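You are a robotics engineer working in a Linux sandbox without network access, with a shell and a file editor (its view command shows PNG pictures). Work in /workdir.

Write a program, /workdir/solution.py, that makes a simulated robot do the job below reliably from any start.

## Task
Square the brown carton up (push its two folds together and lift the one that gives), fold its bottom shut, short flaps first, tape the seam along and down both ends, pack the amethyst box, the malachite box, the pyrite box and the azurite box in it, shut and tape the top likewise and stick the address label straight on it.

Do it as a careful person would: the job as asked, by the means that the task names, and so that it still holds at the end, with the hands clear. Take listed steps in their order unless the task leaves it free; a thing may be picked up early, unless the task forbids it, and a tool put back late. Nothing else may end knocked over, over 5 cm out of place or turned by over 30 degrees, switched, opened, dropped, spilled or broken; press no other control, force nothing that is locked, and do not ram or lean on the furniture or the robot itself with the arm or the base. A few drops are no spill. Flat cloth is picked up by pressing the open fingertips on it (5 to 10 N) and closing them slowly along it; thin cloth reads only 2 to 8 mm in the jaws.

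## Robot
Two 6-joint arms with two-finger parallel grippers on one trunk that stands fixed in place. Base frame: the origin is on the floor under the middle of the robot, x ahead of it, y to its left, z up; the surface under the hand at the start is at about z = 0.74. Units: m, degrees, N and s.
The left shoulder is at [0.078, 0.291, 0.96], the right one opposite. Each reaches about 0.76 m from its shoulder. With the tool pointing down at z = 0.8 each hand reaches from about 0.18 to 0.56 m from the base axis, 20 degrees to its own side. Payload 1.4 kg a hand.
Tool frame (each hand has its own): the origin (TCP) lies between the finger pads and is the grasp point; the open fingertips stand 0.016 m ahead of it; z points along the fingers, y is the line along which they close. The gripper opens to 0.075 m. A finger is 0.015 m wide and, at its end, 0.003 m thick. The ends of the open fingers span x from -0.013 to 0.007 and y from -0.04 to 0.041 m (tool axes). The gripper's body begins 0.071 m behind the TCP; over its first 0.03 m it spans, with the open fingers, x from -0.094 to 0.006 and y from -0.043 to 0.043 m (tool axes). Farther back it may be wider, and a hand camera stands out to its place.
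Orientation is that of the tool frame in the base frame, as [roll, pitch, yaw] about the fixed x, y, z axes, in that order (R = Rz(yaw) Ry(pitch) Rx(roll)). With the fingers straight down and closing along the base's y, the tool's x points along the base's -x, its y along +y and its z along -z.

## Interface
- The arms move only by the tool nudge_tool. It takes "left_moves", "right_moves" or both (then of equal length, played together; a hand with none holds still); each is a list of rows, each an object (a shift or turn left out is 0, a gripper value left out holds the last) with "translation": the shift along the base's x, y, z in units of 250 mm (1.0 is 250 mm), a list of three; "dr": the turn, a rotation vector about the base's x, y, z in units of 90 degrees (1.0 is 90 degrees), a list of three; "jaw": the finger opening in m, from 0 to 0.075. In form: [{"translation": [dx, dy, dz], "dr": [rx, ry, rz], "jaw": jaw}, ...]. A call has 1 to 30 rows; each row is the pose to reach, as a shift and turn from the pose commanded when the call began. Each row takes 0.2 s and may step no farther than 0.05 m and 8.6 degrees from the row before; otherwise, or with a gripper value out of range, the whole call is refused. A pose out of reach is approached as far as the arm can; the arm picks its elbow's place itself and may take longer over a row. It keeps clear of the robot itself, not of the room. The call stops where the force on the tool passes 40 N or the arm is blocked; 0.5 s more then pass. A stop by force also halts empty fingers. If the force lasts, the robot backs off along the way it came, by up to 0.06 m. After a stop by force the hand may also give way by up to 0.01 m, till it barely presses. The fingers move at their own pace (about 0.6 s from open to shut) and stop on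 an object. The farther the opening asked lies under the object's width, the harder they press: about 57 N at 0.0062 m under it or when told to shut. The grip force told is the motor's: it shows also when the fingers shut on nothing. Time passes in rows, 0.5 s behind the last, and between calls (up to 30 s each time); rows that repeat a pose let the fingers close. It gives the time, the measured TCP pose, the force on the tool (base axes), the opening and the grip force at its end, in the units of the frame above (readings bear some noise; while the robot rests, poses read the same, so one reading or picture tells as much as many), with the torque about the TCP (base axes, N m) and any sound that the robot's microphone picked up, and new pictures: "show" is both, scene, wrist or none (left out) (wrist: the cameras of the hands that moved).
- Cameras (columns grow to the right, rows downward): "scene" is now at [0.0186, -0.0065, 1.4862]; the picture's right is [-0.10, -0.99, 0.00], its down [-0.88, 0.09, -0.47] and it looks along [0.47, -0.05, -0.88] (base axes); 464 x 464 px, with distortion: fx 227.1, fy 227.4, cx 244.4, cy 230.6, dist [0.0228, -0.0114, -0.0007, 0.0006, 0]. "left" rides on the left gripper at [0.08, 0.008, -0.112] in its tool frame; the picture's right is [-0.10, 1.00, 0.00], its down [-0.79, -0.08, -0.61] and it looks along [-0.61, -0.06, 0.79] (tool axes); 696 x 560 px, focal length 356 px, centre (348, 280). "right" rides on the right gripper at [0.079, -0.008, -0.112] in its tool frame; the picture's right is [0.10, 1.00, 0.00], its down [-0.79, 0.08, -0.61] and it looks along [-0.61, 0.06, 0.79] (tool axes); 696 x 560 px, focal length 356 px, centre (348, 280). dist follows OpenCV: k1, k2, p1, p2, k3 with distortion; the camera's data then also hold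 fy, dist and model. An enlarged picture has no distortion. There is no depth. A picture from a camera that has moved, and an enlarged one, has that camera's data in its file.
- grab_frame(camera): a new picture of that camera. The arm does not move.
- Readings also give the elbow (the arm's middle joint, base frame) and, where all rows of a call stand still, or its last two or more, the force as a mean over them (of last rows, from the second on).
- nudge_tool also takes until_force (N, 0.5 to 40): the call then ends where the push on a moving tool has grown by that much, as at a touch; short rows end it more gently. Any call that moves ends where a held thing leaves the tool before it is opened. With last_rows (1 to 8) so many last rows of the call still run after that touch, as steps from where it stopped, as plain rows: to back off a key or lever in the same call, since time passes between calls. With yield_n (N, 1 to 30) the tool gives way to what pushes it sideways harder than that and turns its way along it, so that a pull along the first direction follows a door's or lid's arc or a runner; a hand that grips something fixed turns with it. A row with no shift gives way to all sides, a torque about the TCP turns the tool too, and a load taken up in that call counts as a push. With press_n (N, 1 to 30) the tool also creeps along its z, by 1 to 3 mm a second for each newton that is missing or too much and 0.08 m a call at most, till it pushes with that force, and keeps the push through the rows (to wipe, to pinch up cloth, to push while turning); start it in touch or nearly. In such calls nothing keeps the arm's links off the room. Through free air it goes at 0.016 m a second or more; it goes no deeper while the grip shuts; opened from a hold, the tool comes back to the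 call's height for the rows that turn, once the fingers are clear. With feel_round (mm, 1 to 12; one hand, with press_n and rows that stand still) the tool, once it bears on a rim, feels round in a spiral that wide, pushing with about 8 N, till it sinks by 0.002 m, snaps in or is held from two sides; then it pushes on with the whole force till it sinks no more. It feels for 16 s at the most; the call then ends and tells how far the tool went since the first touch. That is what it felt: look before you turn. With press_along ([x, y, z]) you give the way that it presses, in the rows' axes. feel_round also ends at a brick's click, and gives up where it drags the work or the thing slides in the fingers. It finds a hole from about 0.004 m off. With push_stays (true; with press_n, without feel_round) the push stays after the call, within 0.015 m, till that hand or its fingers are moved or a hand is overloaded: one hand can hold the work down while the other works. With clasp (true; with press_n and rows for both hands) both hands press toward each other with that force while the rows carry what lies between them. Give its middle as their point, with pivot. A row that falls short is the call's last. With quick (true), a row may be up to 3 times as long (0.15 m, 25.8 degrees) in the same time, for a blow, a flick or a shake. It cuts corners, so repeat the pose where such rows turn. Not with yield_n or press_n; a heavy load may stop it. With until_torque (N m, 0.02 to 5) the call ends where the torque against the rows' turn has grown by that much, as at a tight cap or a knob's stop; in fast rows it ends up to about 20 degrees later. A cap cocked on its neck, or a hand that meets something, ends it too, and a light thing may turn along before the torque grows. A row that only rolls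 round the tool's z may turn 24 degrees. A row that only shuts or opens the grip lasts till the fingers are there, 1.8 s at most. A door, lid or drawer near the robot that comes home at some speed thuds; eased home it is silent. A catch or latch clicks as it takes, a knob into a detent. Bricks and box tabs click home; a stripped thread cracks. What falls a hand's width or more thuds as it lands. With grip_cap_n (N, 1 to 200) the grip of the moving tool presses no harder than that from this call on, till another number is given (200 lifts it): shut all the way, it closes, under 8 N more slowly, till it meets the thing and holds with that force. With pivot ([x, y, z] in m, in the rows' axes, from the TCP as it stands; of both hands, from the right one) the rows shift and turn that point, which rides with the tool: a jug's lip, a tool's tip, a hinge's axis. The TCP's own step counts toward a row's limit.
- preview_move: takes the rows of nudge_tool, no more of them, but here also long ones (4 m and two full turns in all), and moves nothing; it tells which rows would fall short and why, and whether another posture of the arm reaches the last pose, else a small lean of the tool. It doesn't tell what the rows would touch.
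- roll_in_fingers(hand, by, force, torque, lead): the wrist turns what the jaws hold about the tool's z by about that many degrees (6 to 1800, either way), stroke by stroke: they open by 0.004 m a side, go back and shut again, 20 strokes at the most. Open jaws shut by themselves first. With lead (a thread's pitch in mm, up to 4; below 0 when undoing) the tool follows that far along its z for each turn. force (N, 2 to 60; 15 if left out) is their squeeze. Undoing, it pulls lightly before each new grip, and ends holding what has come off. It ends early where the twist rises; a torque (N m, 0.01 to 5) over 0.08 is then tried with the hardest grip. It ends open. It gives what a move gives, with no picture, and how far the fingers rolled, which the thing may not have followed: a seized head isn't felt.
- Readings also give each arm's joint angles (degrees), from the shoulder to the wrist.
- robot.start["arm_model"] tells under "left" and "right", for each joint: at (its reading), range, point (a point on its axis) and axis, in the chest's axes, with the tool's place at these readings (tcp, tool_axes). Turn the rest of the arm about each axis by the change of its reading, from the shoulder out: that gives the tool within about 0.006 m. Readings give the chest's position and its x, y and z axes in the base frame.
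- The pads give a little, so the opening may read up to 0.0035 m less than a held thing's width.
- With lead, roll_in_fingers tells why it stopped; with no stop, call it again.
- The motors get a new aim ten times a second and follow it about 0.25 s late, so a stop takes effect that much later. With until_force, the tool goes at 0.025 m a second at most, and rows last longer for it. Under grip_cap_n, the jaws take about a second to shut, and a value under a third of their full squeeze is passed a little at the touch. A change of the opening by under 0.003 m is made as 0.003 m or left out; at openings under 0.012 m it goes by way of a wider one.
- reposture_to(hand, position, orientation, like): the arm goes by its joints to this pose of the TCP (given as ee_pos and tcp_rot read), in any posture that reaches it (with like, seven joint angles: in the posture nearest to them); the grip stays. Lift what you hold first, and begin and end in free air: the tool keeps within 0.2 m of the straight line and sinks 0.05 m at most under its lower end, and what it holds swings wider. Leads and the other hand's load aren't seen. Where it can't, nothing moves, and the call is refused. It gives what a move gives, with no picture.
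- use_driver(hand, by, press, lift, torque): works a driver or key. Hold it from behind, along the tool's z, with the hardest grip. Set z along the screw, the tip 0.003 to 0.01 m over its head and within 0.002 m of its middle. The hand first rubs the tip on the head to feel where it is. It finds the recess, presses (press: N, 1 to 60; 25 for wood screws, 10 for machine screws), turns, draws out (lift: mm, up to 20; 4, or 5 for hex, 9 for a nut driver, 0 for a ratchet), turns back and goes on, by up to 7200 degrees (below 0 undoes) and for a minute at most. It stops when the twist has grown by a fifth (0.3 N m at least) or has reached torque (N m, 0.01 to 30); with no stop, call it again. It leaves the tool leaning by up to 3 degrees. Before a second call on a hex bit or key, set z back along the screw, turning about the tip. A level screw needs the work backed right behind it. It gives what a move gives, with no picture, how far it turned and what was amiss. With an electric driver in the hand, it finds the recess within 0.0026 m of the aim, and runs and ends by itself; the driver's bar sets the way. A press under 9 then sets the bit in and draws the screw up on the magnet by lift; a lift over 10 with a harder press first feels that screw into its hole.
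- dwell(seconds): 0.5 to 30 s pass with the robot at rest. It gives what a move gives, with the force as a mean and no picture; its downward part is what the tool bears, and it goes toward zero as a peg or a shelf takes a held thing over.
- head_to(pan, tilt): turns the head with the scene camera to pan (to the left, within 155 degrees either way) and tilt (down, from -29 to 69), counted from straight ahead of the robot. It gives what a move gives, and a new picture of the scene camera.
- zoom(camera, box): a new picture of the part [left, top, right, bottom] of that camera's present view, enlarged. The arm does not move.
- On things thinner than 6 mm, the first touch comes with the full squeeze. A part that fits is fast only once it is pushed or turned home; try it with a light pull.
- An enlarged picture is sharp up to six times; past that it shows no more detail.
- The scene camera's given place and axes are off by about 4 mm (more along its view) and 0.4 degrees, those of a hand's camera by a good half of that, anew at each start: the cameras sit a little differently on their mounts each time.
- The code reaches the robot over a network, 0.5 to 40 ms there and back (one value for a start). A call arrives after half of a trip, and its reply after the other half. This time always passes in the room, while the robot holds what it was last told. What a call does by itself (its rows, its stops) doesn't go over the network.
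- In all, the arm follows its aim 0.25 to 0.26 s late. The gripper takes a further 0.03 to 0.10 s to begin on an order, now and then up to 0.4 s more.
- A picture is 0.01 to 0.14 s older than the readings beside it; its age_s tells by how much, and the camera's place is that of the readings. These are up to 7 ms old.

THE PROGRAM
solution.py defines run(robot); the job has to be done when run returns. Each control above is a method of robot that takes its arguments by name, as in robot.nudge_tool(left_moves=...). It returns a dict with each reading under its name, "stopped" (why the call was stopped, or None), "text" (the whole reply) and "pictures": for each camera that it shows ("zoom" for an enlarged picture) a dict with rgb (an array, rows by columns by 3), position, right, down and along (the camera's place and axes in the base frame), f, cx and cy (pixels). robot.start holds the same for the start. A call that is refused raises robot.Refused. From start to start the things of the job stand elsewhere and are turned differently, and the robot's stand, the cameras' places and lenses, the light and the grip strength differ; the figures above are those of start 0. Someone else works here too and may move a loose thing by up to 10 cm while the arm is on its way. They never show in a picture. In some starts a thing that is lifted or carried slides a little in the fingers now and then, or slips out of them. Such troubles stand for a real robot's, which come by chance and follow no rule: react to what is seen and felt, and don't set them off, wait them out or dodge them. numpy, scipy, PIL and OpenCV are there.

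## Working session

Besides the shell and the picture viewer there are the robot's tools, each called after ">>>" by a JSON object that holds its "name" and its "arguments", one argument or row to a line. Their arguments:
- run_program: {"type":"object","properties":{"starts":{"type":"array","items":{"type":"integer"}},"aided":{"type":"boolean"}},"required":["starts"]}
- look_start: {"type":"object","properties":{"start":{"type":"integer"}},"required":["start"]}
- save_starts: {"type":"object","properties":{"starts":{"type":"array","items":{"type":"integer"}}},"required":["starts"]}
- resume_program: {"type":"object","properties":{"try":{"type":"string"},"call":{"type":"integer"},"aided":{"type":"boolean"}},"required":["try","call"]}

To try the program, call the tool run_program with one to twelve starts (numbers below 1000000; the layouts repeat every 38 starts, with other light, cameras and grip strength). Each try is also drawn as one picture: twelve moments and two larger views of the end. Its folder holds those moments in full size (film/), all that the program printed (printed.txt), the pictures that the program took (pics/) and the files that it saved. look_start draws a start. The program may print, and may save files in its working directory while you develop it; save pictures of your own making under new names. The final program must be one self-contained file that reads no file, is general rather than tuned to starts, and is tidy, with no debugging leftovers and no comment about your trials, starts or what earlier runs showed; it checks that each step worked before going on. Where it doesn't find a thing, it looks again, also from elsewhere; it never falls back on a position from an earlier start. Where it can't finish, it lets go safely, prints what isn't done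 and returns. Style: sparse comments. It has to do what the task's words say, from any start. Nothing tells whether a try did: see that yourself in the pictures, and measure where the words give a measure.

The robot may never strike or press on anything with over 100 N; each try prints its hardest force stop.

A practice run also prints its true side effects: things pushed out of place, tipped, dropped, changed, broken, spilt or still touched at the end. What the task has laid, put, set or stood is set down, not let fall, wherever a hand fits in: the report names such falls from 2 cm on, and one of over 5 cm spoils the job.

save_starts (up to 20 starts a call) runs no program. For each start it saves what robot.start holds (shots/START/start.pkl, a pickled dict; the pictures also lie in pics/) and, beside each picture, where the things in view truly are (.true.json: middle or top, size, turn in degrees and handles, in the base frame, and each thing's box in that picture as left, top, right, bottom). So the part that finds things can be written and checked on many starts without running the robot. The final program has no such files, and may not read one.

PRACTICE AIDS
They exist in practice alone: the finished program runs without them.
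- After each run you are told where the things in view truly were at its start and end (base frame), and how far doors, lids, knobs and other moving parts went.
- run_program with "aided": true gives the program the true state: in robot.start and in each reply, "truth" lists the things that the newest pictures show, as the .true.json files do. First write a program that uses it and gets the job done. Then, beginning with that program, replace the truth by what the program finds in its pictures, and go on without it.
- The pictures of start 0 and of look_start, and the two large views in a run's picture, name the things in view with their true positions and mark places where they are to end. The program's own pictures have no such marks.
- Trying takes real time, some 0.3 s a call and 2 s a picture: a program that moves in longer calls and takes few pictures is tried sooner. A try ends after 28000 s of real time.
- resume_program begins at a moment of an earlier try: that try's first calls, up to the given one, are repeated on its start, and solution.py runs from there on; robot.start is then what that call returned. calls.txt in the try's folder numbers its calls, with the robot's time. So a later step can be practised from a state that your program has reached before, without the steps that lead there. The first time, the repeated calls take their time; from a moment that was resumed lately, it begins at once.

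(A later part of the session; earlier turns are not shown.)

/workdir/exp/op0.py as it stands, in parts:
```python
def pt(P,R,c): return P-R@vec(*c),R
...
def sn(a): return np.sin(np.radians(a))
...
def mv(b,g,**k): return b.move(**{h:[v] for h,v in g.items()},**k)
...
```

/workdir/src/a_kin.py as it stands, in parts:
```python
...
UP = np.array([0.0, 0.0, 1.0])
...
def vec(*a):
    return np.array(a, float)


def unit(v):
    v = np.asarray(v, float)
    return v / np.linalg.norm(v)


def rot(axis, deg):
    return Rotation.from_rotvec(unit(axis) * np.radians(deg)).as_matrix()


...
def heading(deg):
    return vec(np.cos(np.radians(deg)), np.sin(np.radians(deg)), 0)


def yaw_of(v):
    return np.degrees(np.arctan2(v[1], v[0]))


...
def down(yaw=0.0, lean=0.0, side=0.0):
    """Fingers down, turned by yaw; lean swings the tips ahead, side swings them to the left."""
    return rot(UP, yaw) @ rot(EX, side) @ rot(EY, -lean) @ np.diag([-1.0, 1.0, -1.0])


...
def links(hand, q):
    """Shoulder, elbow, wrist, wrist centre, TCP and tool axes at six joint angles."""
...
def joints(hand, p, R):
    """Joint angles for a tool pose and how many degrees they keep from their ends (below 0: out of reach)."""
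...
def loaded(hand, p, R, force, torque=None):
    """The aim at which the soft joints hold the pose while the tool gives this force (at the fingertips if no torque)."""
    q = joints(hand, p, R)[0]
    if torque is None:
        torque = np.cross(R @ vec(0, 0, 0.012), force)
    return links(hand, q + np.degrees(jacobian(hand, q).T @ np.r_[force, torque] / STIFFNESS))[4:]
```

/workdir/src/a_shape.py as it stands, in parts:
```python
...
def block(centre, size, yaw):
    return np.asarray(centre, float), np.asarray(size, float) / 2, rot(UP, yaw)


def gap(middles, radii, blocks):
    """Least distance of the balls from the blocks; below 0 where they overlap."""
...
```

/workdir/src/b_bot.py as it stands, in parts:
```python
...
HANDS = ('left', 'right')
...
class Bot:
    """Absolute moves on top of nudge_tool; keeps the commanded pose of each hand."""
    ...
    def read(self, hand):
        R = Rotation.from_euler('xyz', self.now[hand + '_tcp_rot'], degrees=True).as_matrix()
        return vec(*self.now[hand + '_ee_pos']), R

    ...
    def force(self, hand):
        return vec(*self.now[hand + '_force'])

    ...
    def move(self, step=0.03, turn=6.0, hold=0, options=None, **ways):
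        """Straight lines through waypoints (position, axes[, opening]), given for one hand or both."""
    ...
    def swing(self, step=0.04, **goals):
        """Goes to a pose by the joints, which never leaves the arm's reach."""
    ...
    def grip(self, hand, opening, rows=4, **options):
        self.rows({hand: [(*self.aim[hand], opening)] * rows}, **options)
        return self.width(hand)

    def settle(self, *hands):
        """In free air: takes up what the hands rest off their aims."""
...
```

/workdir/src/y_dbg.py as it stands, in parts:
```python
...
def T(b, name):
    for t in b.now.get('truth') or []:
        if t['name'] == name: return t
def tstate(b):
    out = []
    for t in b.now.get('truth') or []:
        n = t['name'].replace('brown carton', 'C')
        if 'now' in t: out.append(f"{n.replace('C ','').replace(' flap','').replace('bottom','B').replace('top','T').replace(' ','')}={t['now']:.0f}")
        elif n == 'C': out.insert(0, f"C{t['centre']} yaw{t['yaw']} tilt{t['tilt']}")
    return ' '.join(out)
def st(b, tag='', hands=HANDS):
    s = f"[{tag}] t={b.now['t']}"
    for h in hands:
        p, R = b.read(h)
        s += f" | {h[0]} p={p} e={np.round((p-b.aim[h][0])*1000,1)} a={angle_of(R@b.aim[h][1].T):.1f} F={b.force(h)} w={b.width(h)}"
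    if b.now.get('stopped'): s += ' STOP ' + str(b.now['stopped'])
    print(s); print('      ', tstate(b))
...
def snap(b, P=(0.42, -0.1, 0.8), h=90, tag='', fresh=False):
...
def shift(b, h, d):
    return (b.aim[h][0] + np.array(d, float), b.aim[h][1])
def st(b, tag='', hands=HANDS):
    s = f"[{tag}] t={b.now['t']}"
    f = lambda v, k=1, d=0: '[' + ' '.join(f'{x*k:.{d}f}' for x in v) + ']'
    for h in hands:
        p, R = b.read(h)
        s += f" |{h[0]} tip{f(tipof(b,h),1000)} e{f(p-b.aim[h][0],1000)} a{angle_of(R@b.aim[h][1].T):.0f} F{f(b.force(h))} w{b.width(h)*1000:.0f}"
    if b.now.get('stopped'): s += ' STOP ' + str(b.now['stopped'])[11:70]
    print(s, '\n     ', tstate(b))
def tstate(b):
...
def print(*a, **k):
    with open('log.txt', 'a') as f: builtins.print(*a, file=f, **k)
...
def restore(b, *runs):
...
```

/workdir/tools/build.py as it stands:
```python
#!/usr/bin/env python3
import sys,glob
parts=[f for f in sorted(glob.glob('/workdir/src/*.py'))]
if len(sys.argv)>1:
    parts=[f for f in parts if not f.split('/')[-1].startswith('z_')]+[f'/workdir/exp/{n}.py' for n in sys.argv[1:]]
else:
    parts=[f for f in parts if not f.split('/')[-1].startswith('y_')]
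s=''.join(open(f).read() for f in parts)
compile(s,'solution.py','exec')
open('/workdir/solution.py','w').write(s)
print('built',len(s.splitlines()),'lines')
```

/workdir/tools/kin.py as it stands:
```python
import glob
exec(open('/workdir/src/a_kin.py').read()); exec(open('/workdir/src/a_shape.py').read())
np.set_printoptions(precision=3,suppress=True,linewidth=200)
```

```bash
cd /workdir && cat > /tmp/r.py <<'EOF'
exec(open('/workdir/tools/kin.py').read())
import itertools,sys
cs=lambda a:np.cos(np.radians(a)); sn=lambda a:np.sin(np.radians(a))
ROLLER=vec(0.142,-0.051,0)
def gunframe(t,phi):
    d=-UP; gx=cs(phi)*d+sn(phi)*t; gy=sn(phi)*d-cs(phi)*t
    return np.column_stack([gx,gy,np.cross(gx,gy)])
TR=[block((-0.02,0,0.8),(0.22,0.44,0.5),0)]
def score(C,yaw,lam,B,g=-0.055,p0=5,p1=-50):
    t=heading(yaw); worst=99
    for top in (0.912,0.848):
        for s,dz,phi in ((-0.122,-0.045,p0),(-0.12,0.01,p0),(0,0.012,(p0+p1)/2+10),(0.115,0.01,p1+10),(0.122,-0.045,p1)):
            G=gunframe(t,phi); P=vec(*C,top+dz)+t*s
            R=G@down(0,lam)@(rot(UP,180) if B else np.eye(3)); p=P+G@(vec(g,-0.017,0)-ROLLER)
            q,r=joints('right',p,R); worst=min(worst,r)
            if worst<-15: return worst
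            w=links('right',q); worst=min(worst,gap(np.array(w[2:4]),np.array([0.05,0.05]),TR)*500)
    return worst
for B in (0,1):
    print('grip','AB'[B])
    for x in (0.32,0.37,0.42,0.47,0.52):
        s=''
        for y in (0.05,-0.05,-0.15,-0.25,-0.35):
            best=max((score((x,y),yaw,lam,B),yaw,lam) for yaw in range(0,360,10) for lam in ((-30,-15,0,15,30,45,55) if not B else (-30,-15,0,12,25)))
            s+=' | %4.0f yaw%4d lam%4d'%best
        print(x,s)
EOF
time python3 /tmp/r.py
```

```text
grip A
0.32  |  -15 yaw  60 lam  45 |  -15 yaw 180 lam  15 |  -15 yaw 130 lam  45 |  -15 yaw 110 lam  30 |  -15 yaw  80 lam  45
0.37  |  -15 yaw  40 lam  55 |  -15 yaw 150 lam  55 |  -15 yaw  50 lam  15 |  -15 yaw 110 lam  55 |  -16 yaw   0 lam  45
0.42  |  -17 yaw  40 lam  45 |  -16 yaw  30 lam  45 |  -16 yaw  30 lam  55 |  -15 yaw   0 lam  55 |  -15 yaw  30 lam  45
0.47  |  -18 yaw  80 lam  55 |  -15 yaw 160 lam  30 |  -15 yaw  30 lam  15 |  -15 yaw 150 lam  15 |  -16 yaw 130 lam  30
0.52  |  -19 yaw  40 lam  30 |  -16 yaw 160 lam -30 |  -15 yaw  20 lam  30 |  -16 yaw  10 lam  55 |  -15 yaw 120 lam  45
grip B
0.32  |  -12 yaw 210 lam   0 |   -0 yaw  90 lam   0 |    7 yaw  90 lam  12 |   12 yaw  90 lam  25 |   14 yaw  90 lam  25
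0.37  |  -10 yaw 100 lam   0 |    6 yaw 100 lam  12 |   15 yaw 100 lam  25 |   16 yaw 100 lam  25 |   20 yaw  90 lam  12
0.42  |    6 yaw 110 lam   0 |   17 yaw 100 lam   0 |   20 yaw 100 lam  12 |   22 yaw 100 lam  12 |   28 yaw  90 lam  12
0.47  |   16 yaw 110 lam   0 |   28 yaw 110 lam  12 |   28 yaw 100 lam   0 |   31 yaw 100 lam  12 |   34 yaw  90 lam  12
0.52  |   35 yaw 120 lam   0 |   33 yaw 120 lam  12 |   38 yaw 110 lam  12 |   37 yaw 100 lam  12 |   39 yaw  90 lam  12
real	0m3.764s
user	0m3.575s
sys	0m0.127s
```

```bash
cd /workdir && tail -1 runs/036_start4/calls.txt; cat > exp/tp0.py <<'EOF'

ROLLER=vec(0.142,-0.051,0); ROLL=vec(0.037,0.0075,0); WEIGHT=4.5; COM=vec(0.02,-0.005,-0.003)
GB=(vec(-0.055,-0.017,0.0),down(0,12)@rot(UP,180)); GA=(vec(-0.07,-0.017,0.0),down(0,20))
def gunframe(t,phi):
    d=-UP; gx=cs(phi)*d+sn(phi)*t; gy=sn(phi)*d-cs(phi)*t
    return np.column_stack([gx,gy,np.cross(gx,gy)])
def held(P,G,g=GB): return P+G@(g[0]-ROLLER),G@g[1]
def roller(b,g=GB):
    p,R=b.read('right'); G=R@g[1].T
    return p-G@(g[0]-ROLLER)
def gaim(P,G,push=(0,0,0),g=GB,w=WEIGHT):
    p,R=held(P,G,g); f=vec(*push)
    return loaded('right',p,R,f+UP*w,np.cross(P-p,f)+np.cross(P+G@(COM-ROLLER)-p,UP*w))
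def gunst(b,tag):
    g=T(b,'red tape gun')
    print(f'[{tag}]','roller',np.round(roller(b)*1000),'F',np.round(b.force('right')),g and (g['centre'],g['yaw'],g['tilt']),tstate(b)[:75],b.now.get('stopped') or '')
def carton(b,end='bottom'):
    H={w:vec(*T(b,f'brown carton {w} {end} flap')['pivot']) for w in ('front','back')}
    fwd=unit((H['back']-H['front'])*vec(1,1,0)); return (H['back']+H['front'])/2,fwd,np.cross(fwd,UP)
EOF
cat > exp/fl3.py <<'EOF'

cc=(-0.003,0,0.013)
def longs(M,fwd,e,a,f):
    r=np.interp(a,[50,90],[0.056,0.048]); out={}
    for h,s,R in (('left',-1,down(yaw_of(fwd),5,-35)),('right',1,down(yaw_of(fwd),45,30))):
        n=fwd*s; w=np.interp(a,[0,90],[0.011,0.006])
        P=M-n*0.072+e*s*np.interp(a,[30,80],[0,0.025])+n*(r*sn(a)-w*cs(a))+UP*(r*cs(a)+w*sn(a))
        out[h]=loaded(h,*pt(P,R,cc),(n*cs(a)-UP*sn(a))*f)
    return out
def run(robot):
    b=Bot(robot); restore(b,'028_start4','030_start4','035_start4','036_start4'); C=(0.42,-0.15,0.88)
    M,fwd,e=carton(b); print(M,fwd)
    g=longs(M,fwd,e,-20,0); b.swing(**{h:(p+UP*0.05,R) for h,(p,R) in g.items()}); mv(b,g); b.settle(*HANDS)
    for a,f in ((0,1),(3,3),(12,5),(30,5.5),(50,5.5),(70,5.5),(90,6),(92,9)):
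        mv(b,longs(M,fwd,e,a,f),step=0.01); st(b,f'{a}')
    snap(b,C,70,'',True)
    for a in (80,60,40,25): mv(b,longs(M,fwd,e,a,0),step=0.01); print(a,tstate(b))
    b.move(left=[shift(b,'left',UP*0.03-e*0.08)],right=[shift(b,'right',UP*0.03+e*0.08)]); snap(b,C,70,'',True)
    G0=rot(UP,10); P0=vec(0.464,-0.406,0.769)+G0@ROLLER; G1=rot(UP,52); P1=P0+G0@(ROLL-ROLLER)-G1@(ROLL-ROLLER)+vec(0,-0.02,0)
    p,R=held(P0,G0,GA); b.move(right=[(p+UP*0.2,R,0.06)]); b.move(right=[(p+UP*0.04,R)]); b.settle('right'); b.move(right=[(p,R)],step=0.015); b.grip('right',0,5)
    b.move(right=[gaim(P0+UP*0.012,G0,g=GA),gaim(P1+UP*0.012,G1,g=GA),held(P1,G1,GA)],step=0.015); b.grip('right',0.06,4); gunst(b,'turned')
    b.move(right=[shift(b,'right',UP*0.09)])
    p,R=held(P1,G1); b.swing(right=(p+UP*0.09,R)); b.move(right=[(p+UP*0.04,R)]); b.settle('right'); b.move(right=[(p,R)],step=0.015); b.grip('right',0,5)
    snap(b,(0.45,-0.42,0.78),60,'',True); gunst(b,'B')
    b.move(right=[gaim(P1+UP*0.01,G1),gaim(P1+UP*0.15,G1)],step=0.02); gunst(b,'up')
    G=gunframe(-e,5); P=M+e*0.17-UP*0.04
    b.swing(right=gaim(P,G)); snap(b,(0.42,-0.25,0.92),90,'',True); gunst(b,'ready')
EOF
python3 tools/build.py op0 tp0 fl3; cat > /tmp/r.py <<'EOF'
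exec(open('/workdir/tools/kin.py').read()); HANDS=('left','right')
for n in ('op0','tp0','fl3'): exec(open(f'/workdir/exp/{n}.py').read())
M=vec(.417,-.162,.908); fwd=heading(6); e=np.cross(fwd,UP)
for a,f in ((-20,0),(12,5),(50,5.5),(92,9)):
  for h,(p,R) in longs(M,fwd,e,a,f).items():
    q,r=joints(h,p,R); print(h,a,np.round(q),round(r),links(h,q)[2])
G0=rot(UP,10); P0=vec(0.464,-0.406,0.769)+G0@ROLLER; G1=rot(UP,52); P1=P0+G0@(ROLL-ROLLER)-G1@(ROLL-ROLLER)+vec(0,-0.02,0)
for p,R in (held(P0+UP*0.2,G0,GA),held(P1,G1,GA),held(P1,G1),held(P1+UP*0.15,G1),gaim(M+e*0.17-UP*0.04,gunframe(-e,5))): print(p,joints('right',p,R))
EOF
python3 /tmp/r.py
```

```text
101 101.5 s zoom
built 452 lines
left -20 [36. 68. 14. 69. 69. 49.] -4 [0.463 0.005 1.151]
right -20 [ 13. -36. 148.  18.  75.  27.] 27 [ 0.171 -0.274  1.139]
left 12 [40. 67. 14. 75. 66. 51.] -4 [ 0.441 -0.019  1.159]
right 12 [ 12. -27. 142.  11.  76.  26.] 33 [ 0.203 -0.27   1.149]
left 50 [41. 64. 25. 70. 70. 52.] -2 [ 0.435 -0.031  1.144]
right 50 [  9. -16. 140.   8.  74.  24.] 35 [ 0.241 -0.272  1.128]
left 92 [40. 53. 57. 50. 75. 51.] 32 [ 0.431 -0.009  1.088]
right 92 [  5.  -8. 146.   6.  71.  21.] 29 [ 0.25  -0.282  1.08 ]
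[ 0.398 -0.435  0.969] (array([-23.088,  12.498,  92.771,  57.772,  79.239, -31.479]), np.float64(30.22768928397538))
[ 0.453 -0.512  0.769] (array([-30.298,  48.67 ,  83.53 ,  45.007,  70.188, -81.81 ]), np.float64(36.19001879525467))
[ 0.462 -0.5    0.769] (array([-36.39 ,  50.574,  84.519,  44.565,  78.005,  91.646]), np.float64(26.353653773249505))
[ 0.462 -0.5    0.919] (array([-36.39 ,  39.449,  68.254,  71.955,  78.005,  91.646]), np.float64(16.044894248066385))
[ 0.447 -0.384  1.1  ] (array([-24.621, -20.534, 133.698, -17.135,  58.579,  -2.213]), np.float64(41.30246077854687))
```

```bash
cd /workdir && ls && ls src exp tools && cat src/a_kin.py src/b_bot.py
```

```text
exp
pics
runs
shots
solution.py
src
start0
tools
exp:
cl1.py
cl2.py
fl1.py
fl2.py
fl3.py
fold.py
fr.py
gun0.py
gun1.py
gun2.py
gun3.py
hk1.py
hk2.py
op0.py
op1.py
op2.py
op3.py
shape.py
sq1.py
sq2.py
sq3.py
sq4.py
st0.py
st1.py
st2.py
survey.py
tp0.py

src:
a_kin.py
a_shape.py
b_bot.py
y_dbg.py

tools:
build.py
kin.py
last.sh
layouts.py
mont.py
rect.py
show.sh
import numpy as np
import cv2
from scipy.optimize import least_squares
from scipy.spatial.transform import Rotation

TABLE = 0.74
UP = np.array([0.0, 0.0, 1.0])
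EX = np.array([1.0, 0.0, 0.0])
EY = np.array([0.0, 1.0, 0.0])


# ---------------------------------------------------------------- geometry

def vec(*a):
    return np.array(a, float)


def unit(v):
    v = np.asarray(v, float)
    return v / np.linalg.norm(v)


def rot(axis, deg):
    return Rotation.from_rotvec(unit(axis) * np.radians(deg)).as_matrix()


def rotvec(R):
    return Rotation.from_matrix(R).as_rotvec()


def from_rotvec(v):
    return Rotation.from_rotvec(v).as_matrix()


def angle_of(R):
    return np.degrees(np.linalg.norm(rotvec(R)))


def wrap(deg, period=360.0):
    return (deg + period / 2) % period - period / 2


def heading(deg):
    return vec(np.cos(np.radians(deg)), np.sin(np.radians(deg)), 0)


def yaw_of(v):
    return np.degrees(np.arctan2(v[1], v[0]))


def frame(z, y):
    """Tool axes with the fingers along z, closing as nearly as can be along y."""
    z = unit(z)
    y = unit(y - z * (z @ y))
    return np.column_stack([np.cross(y, z), y, z])


def down(yaw=0.0, lean=0.0, side=0.0):
    """Fingers down, turned by yaw; lean swings the tips ahead, side swings them to the left."""
    return rot(UP, yaw) @ rot(EX, side) @ rot(EY, -lean) @ np.diag([-1.0, 1.0, -1.0])


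# -------------------------------------------------------------- kinematics

UPPER, FORE, FORE_BEND, WRIST, TOOL_Z, TOOL_X = 0.264, 0.2522, 13.76, 0.0741, 0.1662, 0.044
LIMITS = np.array([[-148, 173], [-88, 118], [2, 175], [-88, 88], [2, 178], [-118, 118]], float)
SIDE = {'left': 1.0, 'right': -1.0}


def links(hand, q):
    """Shoulder, elbow, wrist, wrist centre, TCP and tool axes at six joint angles."""
    s = SIDE[hand]
    A = rot(UP, -s * q[0])
    shoulder = vec(0.06, 0.3 * s, 0.96) + A @ vec(0.02, 0, 0)
    elbow = shoulder + A @ rot(EY, q[1]) @ UP * UPPER
    wrist = elbow + A @ rot(EY, q[1] + q[2] - FORE_BEND) @ UP * FORE
    B = A @ rot(EY, q[1] + q[2] + q[3])
    centre = wrist + B @ UP * WRIST
    R = B @ rot(EX, -s * (q[4] - 90)) @ rot(UP, -s * q[5])
    return shoulder, elbow, wrist, centre, centre + R @ vec(TOOL_X, 0, TOOL_Z), R


def joints(hand, p, R):
    """Joint angles for a tool pose and how many degrees they keep from their ends (below 0: out of reach)."""
    s = SIDE[hand]
    w = p - R @ vec(TOOL_X, 0, TOOL_Z) - vec(0.06, 0.3 * s, 0.96)
    az = np.arctan2(w[1], w[0])
    c, n = np.cos(az), np.sin(az)
    M = np.array([[c, n, 0], [-n, c, 0], [0, 0, 1]]) @ R
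    pitch = np.arctan2(M[0, 2], M[2, 2])
    if pitch < -np.pi / 2:
        pitch += 2 * np.pi
    swing = np.arcsin(np.clip(M[1, 2], -1, 1))
    roll = np.arctan2(M[1, 0], M[1, 1])
    r = np.hypot(w[0], w[1]) - 0.02 - WRIST * np.sin(pitch)
    h = w[2] - WRIST * np.cos(pitch)
    d = np.hypot(r, h)
    bend = np.arccos(np.clip((d * d - UPPER ** 2 - FORE ** 2) / (2 * UPPER * FORE), -1, 1))
    q1 = np.degrees(np.arctan2(r, h) - np.arctan2(FORE * np.sin(bend), UPPER + FORE * np.cos(bend)))
    q2 = np.degrees(bend) + FORE_BEND
    q = vec(-s * np.degrees(az), q1, q2, np.degrees(pitch) - q1 - q2, 90 + s * np.degrees(swing), -s * np.degrees(roll))
    room = min((q - LIMITS[:, 0]).min(), (LIMITS[:, 1] - q).min(), (UPPER + FORE - 0.004 - d) * 1000)
    return q, room


def jacobian(hand, q):
    """Shift and turn of the tool for each radian of each joint."""
    p, R = links(hand, q)[4:]
    cols = []
    for k in range(6):
        p1, R1 = links(hand, q + 0.01 * np.eye(6)[k])[4:]
        cols.append(np.r_[p1 - p, rotvec(R1 @ R.T)] / np.radians(0.01))
    return np.array(cols).T


STIFFNESS = vec(80, 80, 80, 10, 10, 10)


def loaded(hand, p, R, force, torque=None):
    """The aim at which the soft joints hold the pose while the tool gives this force (at the fingertips if no torque)."""
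    q = joints(hand, p, R)[0]
    if torque is None:
        torque = np.cross(R @ vec(0, 0, 0.012), force)
    return links(hand, q + np.degrees(jacobian(hand, q).T @ np.r_[force, torque] / STIFFNESS))[4:]


# ------------------------------------------------------------------ motion

HANDS = ('left', 'right')


class Trouble(Exception):
    pass


def blend(a, b, t):
    return a[0] + (b[0] - a[0]) * t, from_rotvec(rotvec(b[1] @ a[1].T) * t) @ a[1]


class Bot:
    """Absolute moves on top of nudge_tool; keeps the commanded pose of each hand."""

    def __init__(self, robot):
        self.robot = robot
        self.now = dict(robot.start)
        self.aim = {h: self.read(h) for h in HANDS}
        self.jaw = {h: self.width(h) for h in HANDS}

    def read(self, hand):
        R = Rotation.from_euler('xyz', self.now[hand + '_tcp_rot'], degrees=True).as_matrix()
        return vec(*self.now[hand + '_ee_pos']), R

    def angles(self, hand):
        return np.delete(vec(*self.now[hand + '_joint angles']), 2)

    def width(self, hand):
        return self.now[hand + '_width']

    def force(self, hand):
        return vec(*self.now[hand + '_force'])

    def note(self, reply):
        self.now.update(reply)
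        return reply

    def rows(self, paths, **options):
        """Plays equally long lists of (position, axes, opening); tells why it stopped, if it did."""
        n = len(next(iter(paths.values())))
        for i in range(0, n, 30):
            moves = {}
            for h, path in paths.items():
                p0, R0 = self.aim[h]
                moves[h + '_moves'] = [
                    {'translation': ((p - p0) / 0.25).tolist(), 'dr': (rotvec(R @ R0.T) / (np.pi / 2)).tolist(),
                     **({} if jaw is None else {'jaw': float(jaw)})} for p, R, jaw in path[i:i + 30]]
            reply = self.note(self.robot.nudge_tool(**moves, **options))
            for h, path in paths.items():
                short = any(k.startswith(h + ' hand out of reach') for k in reply)
                self.aim[h] = self.read(h) if reply['stopped'] or short else path[i:i + 30][-1][:2]
                self.jaw[h] = next((j for _, _, j in reversed(path[i:i + 30]) if j is not None), self.jaw[h])
            if reply['stopped']:
                return reply['stopped']
        return None

    def move(self, step=0.03, turn=6.0, hold=0, options=None, **ways):
        """Straight lines through waypoints (position, axes[, opening]), given for one hand or both."""
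        count = max(len(w) for w in ways.values())
        paths = {h: [] for h in ways}
        last = {h: self.aim[h] for h in ways}
        for k in range(count):
            goal = {h: w[min(k, len(w) - 1)] for h, w in ways.items()}
            n = max(max(np.linalg.norm(g[0] - last[h][0]) / step, angle_of(g[1] @ last[h][1].T) / turn)
                    for h, g in goal.items())
            n = max(1, int(np.ceil(n - 1e-6)))
            for h, g in goal.items():
                paths[h] += [(*blend(last[h], g, (i + 1) / n), g[2] if len(g) > 2 else None) for i in range(n)]
                last[h] = g
        for path in paths.values():
            path += [path[-1]] * hold
        return self.rows(paths, **(options or {}))

    def swing(self, step=0.04, **goals):
        """Goes to a pose by the joints, which never leaves the arm's reach."""
        ways = {}
        for h, g in goals.items():
            a, b = joints(h, *self.aim[h])[0], joints(h, g[0], g[1])[0]
            ways[h] = (a, b, g)
        n = 1
        while True:
            paths = {h: [(*links(h, a + (b - a) * (i + 1) / n)[4:], g[2] if len(g) > 2 else None) for i in range(n)]
                     for h, (a, b, g) in ways.items()}
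            if all(np.linalg.norm(u[0] - v[0]) < step and angle_of(u[1] @ v[1].T) < 8.3
                   for h, path in paths.items() for u, v in zip([self.aim[h]] + path, path)) or n > 90:
                return self.rows(paths)
            n += 1

    def grip(self, hand, opening, rows=4, **options):
        self.rows({hand: [(*self.aim[hand], opening)] * rows}, **options)
        return self.width(hand)

    def settle(self, *hands):
        """In free air: takes up what the hands rest off their aims."""
        goals = {h: self.aim[h] for h in hands}
        off = [h for h in hands if np.linalg.norm(self.read(h)[0] - goals[h][0]) > 0.0025
               or angle_of(self.read(h)[1] @ goals[h][1].T) > 1.5]
        for h in off:
            self.aim[h] = self.read(h)
        if off:
            self.move(**{h: [goals[h]] for h in off})
```

```bash
cd /workdir && cat src/a_shape.py src/y_dbg.py exp/op0.py exp/tp0.py exp/fl3.py; cat tools/kin.py tools/build.py tools/show.sh
```

```text
# --------------------------------------------------------------- clearance

def hand_balls(opening):
    """Balls (x, y, z, radius) in tool axes that fill the gripper and its camera."""
    balls = [(0.08, 0, -0.112, 0.022), (0.045, 0, -0.122, 0.01), (0.01, 0, -0.135, 0.01),
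             (-0.044, 0, -0.105, 0.032), (-0.044, 0, -0.14, 0.032), (-0.044, 0, -0.17, 0.034),
             (-0.08, 0, -0.092, 0.016)]
    for s in (-1, 1):
        y = opening / 2
        balls += [(-0.003, s * (y + 0.002), 0.01, 0.006), (-0.006, s * (y + 0.004), -0.006, 0.009),
                  (-0.006, s * (y + 0.009), -0.028, 0.011), (-0.024, s * (y + 0.009), -0.032, 0.011),
                  (-0.008, s * (y + 0.022), -0.053, 0.014), (-0.034, s * (y + 0.02), -0.056, 0.015),
                  (-0.06, s * (y + 0.02), -0.064, 0.014),
                  (-0.008, s * 0.034, -0.08, 0.013), (-0.044, s * 0.034, -0.08, 0.013), (-0.08, s * 0.034, -0.08, 0.013)]
    return np.array(balls)


def arm_balls(hand, p, R, opening, q=None):
    """Middles and radii of balls that fill the hand, the wrist and the forearm."""
    q = joints(hand, p, R)[0] if q is None else q
    _, elbow, wrist, centre = links(hand, q)[:4]
    across = unit(np.cross(UP, centre - vec(0.06, 0.3 * SIDE[hand], 0)))
    front = np.cross(unit(centre - wrist), across)
    balls = hand_balls(opening)
    more = [centre + front * 0.055, wrist + front * 0.04, wrist, wrist * 0.7 + elbow * 0.3, wrist * 0.4 + elbow * 0.6]
    return np.vstack([p + balls[:, :3] @ R.T, more]), np.r_[balls[:, 3], 0.042, 0.04, 0.045, 0.04, 0.04]


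def block(centre, size, yaw):
    return np.asarray(centre, float), np.asarray(size, float) / 2, rot(UP, yaw)


def gap(middles, radii, blocks):
    """Least distance of the balls from the blocks; below 0 where they overlap."""
    least = np.inf
    for centre, half, R in blocks:
        d = np.abs((middles - centre) @ R) - half
        d = np.linalg.norm(np.maximum(d, 0), axis=1) + np.minimum(d.max(axis=1), 0)
        least = min(least, (d - radii).min())
    return least


import pickle, json, time
np.set_printoptions(precision=4, suppress=True, linewidth=200)
def T(b, name):
    for t in b.now.get('truth') or []:
        if t['name'] == name: return t
def tstate(b):
    out = []
    for t in b.now.get('truth') or []:
        n = t['name'].replace('brown carton', 'C')
        if 'now' in t: out.append(f"{n.replace('C ','').replace(' flap','').replace('bottom','B').replace('top','T').replace(' ','')}={t['now']:.0f}")
        elif n == 'C': out.insert(0, f"C{t['centre']} yaw{t['yaw']} tilt{t['tilt']}")
    return ' '.join(out)
def st(b, tag='', hands=HANDS):
    s = f"[{tag}] t={b.now['t']}"
    for h in hands:
        p, R = b.read(h)
        s += f" | {h[0]} p={p} e={np.round((p-b.aim[h][0])*1000,1)} a={angle_of(R@b.aim[h][1].T):.1f} F={b.force(h)} w={b.width(h)}"
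    if b.now.get('stopped'): s += ' STOP ' + str(b.now['stopped'])
    print(s); print('      ', tstate(b))
def dproj(p, P):
    d = np.array(P) - p['position']; z = d @ p['along']
    return p['cx'] + p['f'] * (d @ p['right']) / z, p['cy'] + p['f'] * (d @ p['down']) / z
_sc = {}
def snap(b, P=(0.42, -0.1, 0.8), h=90, tag='', fresh=False):
    key = str(b.now['head pan, tilt'])
    if key not in _sc or fresh:
        _sc[key] = b.note(b.robot.grab_frame(camera='scene'))['pictures']['scene']
    u, v = dproj(_sc[key], P)
    u = min(max(u, h), 464 - h); v = min(max(v, h), 464 - h)
    r = b.note(b.robot.zoom(camera='scene', box=[int(u - h), int(v - h), int(u + h), int(v + h)]))
    st(b, tag)
    return r['pictures']['zoom']
def tp(p, R, jaw=None):
    p = np.array(p, float) - R @ vec(-0.003, 0, 0.016)
    return (p, R) if jaw is None else (p, R, jaw)
def tipof(b, h):
    p, R = b.read(h); return p + R @ vec(-0.003, 0, 0.016)
def shift(b, h, d):
    return (b.aim[h][0] + np.array(d, float), b.aim[h][1])
def st(b, tag='', hands=HANDS):
    s = f"[{tag}] t={b.now['t']}"
    f = lambda v, k=1, d=0: '[' + ' '.join(f'{x*k:.{d}f}' for x in v) + ']'
    for h in hands:
        p, R = b.read(h)
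        s += f" |{h[0]} tip{f(tipof(b,h),1000)} e{f(p-b.aim[h][0],1000)} a{angle_of(R@b.aim[h][1].T):.0f} F{f(b.force(h))} w{b.width(h)*1000:.0f}"
    if b.now.get('stopped'): s += ' STOP ' + str(b.now['stopped'])[11:70]
    print(s, '\n     ', tstate(b))
def tstate(b):
    d = {t['name'].replace('brown carton', 'C'): t for t in b.now.get('truth') or []}
    s = ''
    if 'C' in d: s += f"C{d['C']['centre']} y{d['C']['yaw']:.0f} t{d['C']['tilt']}"
    g = lambda n: f"{d[n]['now']:.0f}" if n in d else '?'
    s += ' W ' + '/'.join(g(f'C {w} wall') for w in ('left', 'right', 'back'))
    for e in ('bottom', 'top'):
        s += f' {e[0].upper()}(l/r/f/b) ' + '/'.join(g(f'C {w} {e} flap') for w in ('left', 'right', 'front', 'back'))
    return s
import builtins
def print(*a, **k):
    with open('log.txt', 'a') as f: builtins.print(*a, file=f, **k)
def stiff(b, h):
    q = b.angles(h); qc = joints(h, *b.aim[h])[0]
    tau = jacobian(h, q).T @ np.r_[b.force(h), b.now[h + '_wrist_torque']]
    print('   ', h, 'dq', np.round(q - qc, 1), 'tau', np.round(tau, 2), 'k', np.round(tau / np.radians(q - qc + 1e-6)))
def true_blocks(b):
    out = []
    for t in b.now['truth']:
        if t['name'].endswith(('box', 'label', 'feeder', 'gun')):
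            out.append(block(t['centre'], t['size'], t['yaw']))
    return out
def clear(b, h, pose, jaw):
    m, r = arm_balls(h, pose[0], pose[1], jaw)
    big = r > 0.0095
    return round(gap(m, r, true_blocks(b)), 3), round((m[big, 2] - r[big]).min() - TABLE, 3), round(joints(h, pose[0], pose[1])[1])
_rows = Bot.rows
def _logged(self, paths, **o):
    for h, path in paths.items():
        room = min(joints(h, p[0], p[1])[1] for p in path)
        if room < 3: print('   !! reach', h, round(room), np.round(joints(h, *min(path, key=lambda p: joints(h, p[0], p[1])[1])[:2])[0]))
    for k in [k for k in self.now if 'reach' in k or k == 'sound']: del self.now[k]
    r = _rows(self, paths, **o)
    for k in self.now:
        if 'reach' in k or k == 'sound': print('   !!', k, str(self.now[k])[:120])
    with open('aims.pkl', 'ab') as f: pickle.dump((self.now['t'], self.aim, self.jaw), f)
    return r
Bot.rows = _logged
def restore(b, *runs):
    import os
    for run in runs:
        fn = f'/workdir/runs/{run}/aims.pkl'
        if not os.path.exists(fn): continue
        with open(fn, 'rb') as f:
            while True:
                try: t, aim, jaw = pickle.load(f)
                except EOFError: break
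                if t <= b.now['t'] + 0.05: b.aim, b.jaw = aim, jaw
CAMPOS=vec(0.08,0,-0.112); CAMDIR=unit(vec(-0.61,0,0.79))
def viewpose(eye,target):
    a=unit(vec(*target)-vec(*eye)); y=unit(np.cross(UP,a)); x=np.cross(y,a)
    R=np.column_stack([x,y,a])@np.column_stack([np.cross(EY,CAMDIR),EY,CAMDIR]).T
    return vec(*eye)-R@CAMPOS,R
def wsnap(b,hand,P,h=150,tag=''):
    p,R=b.read(hand); s=SIDE[hand]
    cam=dict(position=p+R@vec(0.08,0.008*s,-0.112),right=R@vec(-0.1*s,1,0),down=R@vec(-0.79,-0.08*s,-0.61),along=R@vec(-0.61,-0.06*s,0.79),f=356,cx=348,cy=280)
    u,v=dproj(cam,P); u=min(max(u,h),696-h); v=min(max(v,h),560-h)
    return b.note(b.robot.zoom(camera=hand,box=[int(u-h),int(v-h),int(u+h),int(v+h)]))['pictures']['zoom']

def pt(P,R,c): return P-R@vec(*c),R
def at(b,h,c):
    p,R=b.read(h); return p+R@vec(*c)
def th(b): return (T(b,'brown carton left wall') or {'now':180-(T(b,'brown carton back wall') or {'now':999})['now']})['now']
def cs(a): return np.cos(np.radians(a))
def sn(a): return np.sin(np.radians(a))
def tube(b):
    """middle, long axis (left wall -> right wall), axis bottom -> top"""
    g=lambda n: T(b,'brown carton '+n); a=e=m=None
    for w in ('front','back','left','right'):
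        if g(w+' top flap') and g(w+' bottom flap'): a=unit(vec(*g(w+' top flap')['pivot'])-vec(*g(w+' bottom flap')['pivot']))
    if g('back wall'):
        f=vec(*T(b,'brown carton')['centre']); m=(f+vec(*g('back wall')['centre']))/2
        if a is None: a=-vec(*g('back wall')['axis'])
    for n,s in (('front bottom flap',-1),('front top flap',1),('back bottom flap',1),('back top flap',-1)):
        if g(n): e=s*vec(*g(n)['axis'])
    return m,e,a
def ts(b,tag,hands=HANDS):
    st(b,tag,hands); m,e,a=tube(b); print('       mid',m,'e',e,'a',a)
def clasp(h,P,e,sig,psi):
    n=e if h=='left' else -e; fwd=np.cross(UP,e)
    R=rot(np.cross(UP,fwd),psi)@down(yaw_of(fwd),0,-sig if h=='left' else sig)
    return pt(P-n*0.109,R,(-0.003,-0.003 if h=='left' else 0.003,0.015))
def mv(b,g,**k): return b.move(**{h:[v] for h,v in g.items()},**k)
def fold_pose(H,n,a,R,r=0.052,f=2.0,h=None):
    P=H+n*(r*sn(a)-0.007*cs(a))+UP*(r*cs(a)+0.007*sn(a))
    return loaded(h,*pt(P,R,(-0.003,0,0.013)),(n*cs(a)-UP*sn(a))*f*np.clip(a/45,0,1))

ROLLER=vec(0.142,-0.051,0); ROLL=vec(0.037,0.0075,0); WEIGHT=4.5; COM=vec(0.02,-0.005,-0.003)
GB=(vec(-0.055,-0.017,0.0),down(0,12)@rot(UP,180)); GA=(vec(-0.07,-0.017,0.0),down(0,20))
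def gunframe(t,phi):
    d=-UP; gx=cs(phi)*d+sn(phi)*t; gy=sn(phi)*d-cs(phi)*t
    return np.column_stack([gx,gy,np.cross(gx,gy)])
def held(P,G,g=GB): return P+G@(g[0]-ROLLER),G@g[1]
def roller(b,g=GB):
    p,R=b.read('right'); G=R@g[1].T
    return p-G@(g[0]-ROLLER)
def gaim(P,G,push=(0,0,0),g=GB,w=WEIGHT):
    p,R=held(P,G,g); f=vec(*push)
    return loaded('right',p,R,f+UP*w,np.cross(P-p,f)+np.cross(P+G@(COM-ROLLER)-p,UP*w))
def gunst(b,tag):
    g=T(b,'red tape gun')
    print(f'[{tag}]','roller',np.round(roller(b)*1000),'F',np.round(b.force('right')),g and (g['centre'],g['yaw'],g['tilt']),tstate(b)[:75],b.now.get('stopped') or '')
def carton(b,end='bottom'):
    H={w:vec(*T(b,f'brown carton {w} {end} flap')['pivot']) for w in ('front','back')}
    fwd=unit((H['back']-H['front'])*vec(1,1,0)); return (H['back']+H['front'])/2,fwd,np.cross(fwd,UP)

cc=(-0.003,0,0.013)
def longs(M,fwd,e,a,f):
    r=np.interp(a,[50,90],[0.056,0.048]); out={}
    for h,s,R in (('left',-1,down(yaw_of(fwd),5,-35)),('right',1,down(yaw_of(fwd),45,30))):
        n=fwd*s; w=np.interp(a,[0,90],[0.011,0.006])
        P=M-n*0.072+e*s*np.interp(a,[30,80],[0,0.025])+n*(r*sn(a)-w*cs(a))+UP*(r*cs(a)+w*sn(a))
        out[h]=loaded(h,*pt(P,R,cc),(n*cs(a)-UP*sn(a))*f)
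    return out
def run(robot):
    b=Bot(robot); restore(b,'028_start4','030_start4','035_start4','036_start4'); C=(0.42,-0.15,0.88)
    M,fwd,e=carton(b); print(M,fwd)
    g=longs(M,fwd,e,-20,0); b.swing(**{h:(p+UP*0.05,R) for h,(p,R) in g.items()}); mv(b,g); b.settle(*HANDS)
    for a,f in ((0,1),(3,3),(12,5),(30,5.5),(50,5.5),(70,5.5),(90,6),(92,9)):
        mv(b,longs(M,fwd,e,a,f),step=0.01); st(b,f'{a}')
    snap(b,C,70,'',True)
    for a in (80,60,40,25): mv(b,longs(M,fwd,e,a,0),step=0.01); print(a,tstate(b))
    b.move(left=[shift(b,'left',UP*0.03-e*0.08)],right=[shift(b,'right',UP*0.03+e*0.08)]); snap(b,C,70,'',True)
    G0=rot(UP,10); P0=vec(0.464,-0.406,0.769)+G0@ROLLER; G1=rot(UP,52); P1=P0+G0@(ROLL-ROLLER)-G1@(ROLL-ROLLER)+vec(0,-0.02,0)
    p,R=held(P0,G0,GA); b.move(right=[(p+UP*0.2,R,0.06)]); b.move(right=[(p+UP*0.04,R)]); b.settle('right'); b.move(right=[(p,R)],step=0.015); b.grip('right',0,5)
    b.move(right=[gaim(P0+UP*0.012,G0,g=GA),gaim(P1+UP*0.012,G1,g=GA),held(P1,G1,GA)],step=0.015); b.grip('right',0.06,4); gunst(b,'turned')
    b.move(right=[shift(b,'right',UP*0.09)])
    p,R=held(P1,G1); b.swing(right=(p+UP*0.09,R)); b.move(right=[(p+UP*0.04,R)]); b.settle('right'); b.move(right=[(p,R)],step=0.015); b.grip('right',0,5)
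    snap(b,(0.45,-0.42,0.78),60,'',True); gunst(b,'B')
    b.move(right=[gaim(P1+UP*0.01,G1),gaim(P1+UP*0.15,G1)],step=0.02); gunst(b,'up')
    G=gunframe(-e,5); P=M+e*0.17-UP*0.04
    b.swing(right=gaim(P,G)); snap(b,(0.42,-0.25,0.92),90,'',True); gunst(b,'ready')
import glob
exec(open('/workdir/src/a_kin.py').read()); exec(open('/workdir/src/a_shape.py').read())
np.set_printoptions(precision=3,suppress=True,linewidth=200)
#!/usr/bin/env python3
import sys,glob
parts=[f for f in sorted(glob.glob('/workdir/src/*.py'))]
if len(sys.argv)>1:
    parts=[f for f in parts if not f.split('/')[-1].startswith('z_')]+[f'/workdir/exp/{n}.py' for n in sys.argv[1:]]
else:
    parts=[f for f in parts if not f.split('/')[-1].startswith('y_')]
s=''.join(open(f).read() for f in parts)
compile(s,'solution.py','exec')
open('/workdir/solution.py','w').write(s)
print('built',len(s.splitlines()),'lines')
#!/bin/bash
# show.sh [cols] [width] [first] [count]: log + montage of zooms of the newest run
d=${RUN:-$(/workdir/tools/last.sh)}; cd $d; echo $d; [ -z "$NOLOG" ] && cat log.txt 2>/dev/null | tail -${TAIL:-200}; cat printed.txt | tail -20
f=($(ls pics/*zoom.png 2>/dev/null)); f=("${f[@]:${3:-0}:${4:-24}}")
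[ ${#f[@]} -gt 0 ] && /workdir/tools/mont.py /tmp/m.png ${1:-4} ${2:-400} "${f[@]}"
```

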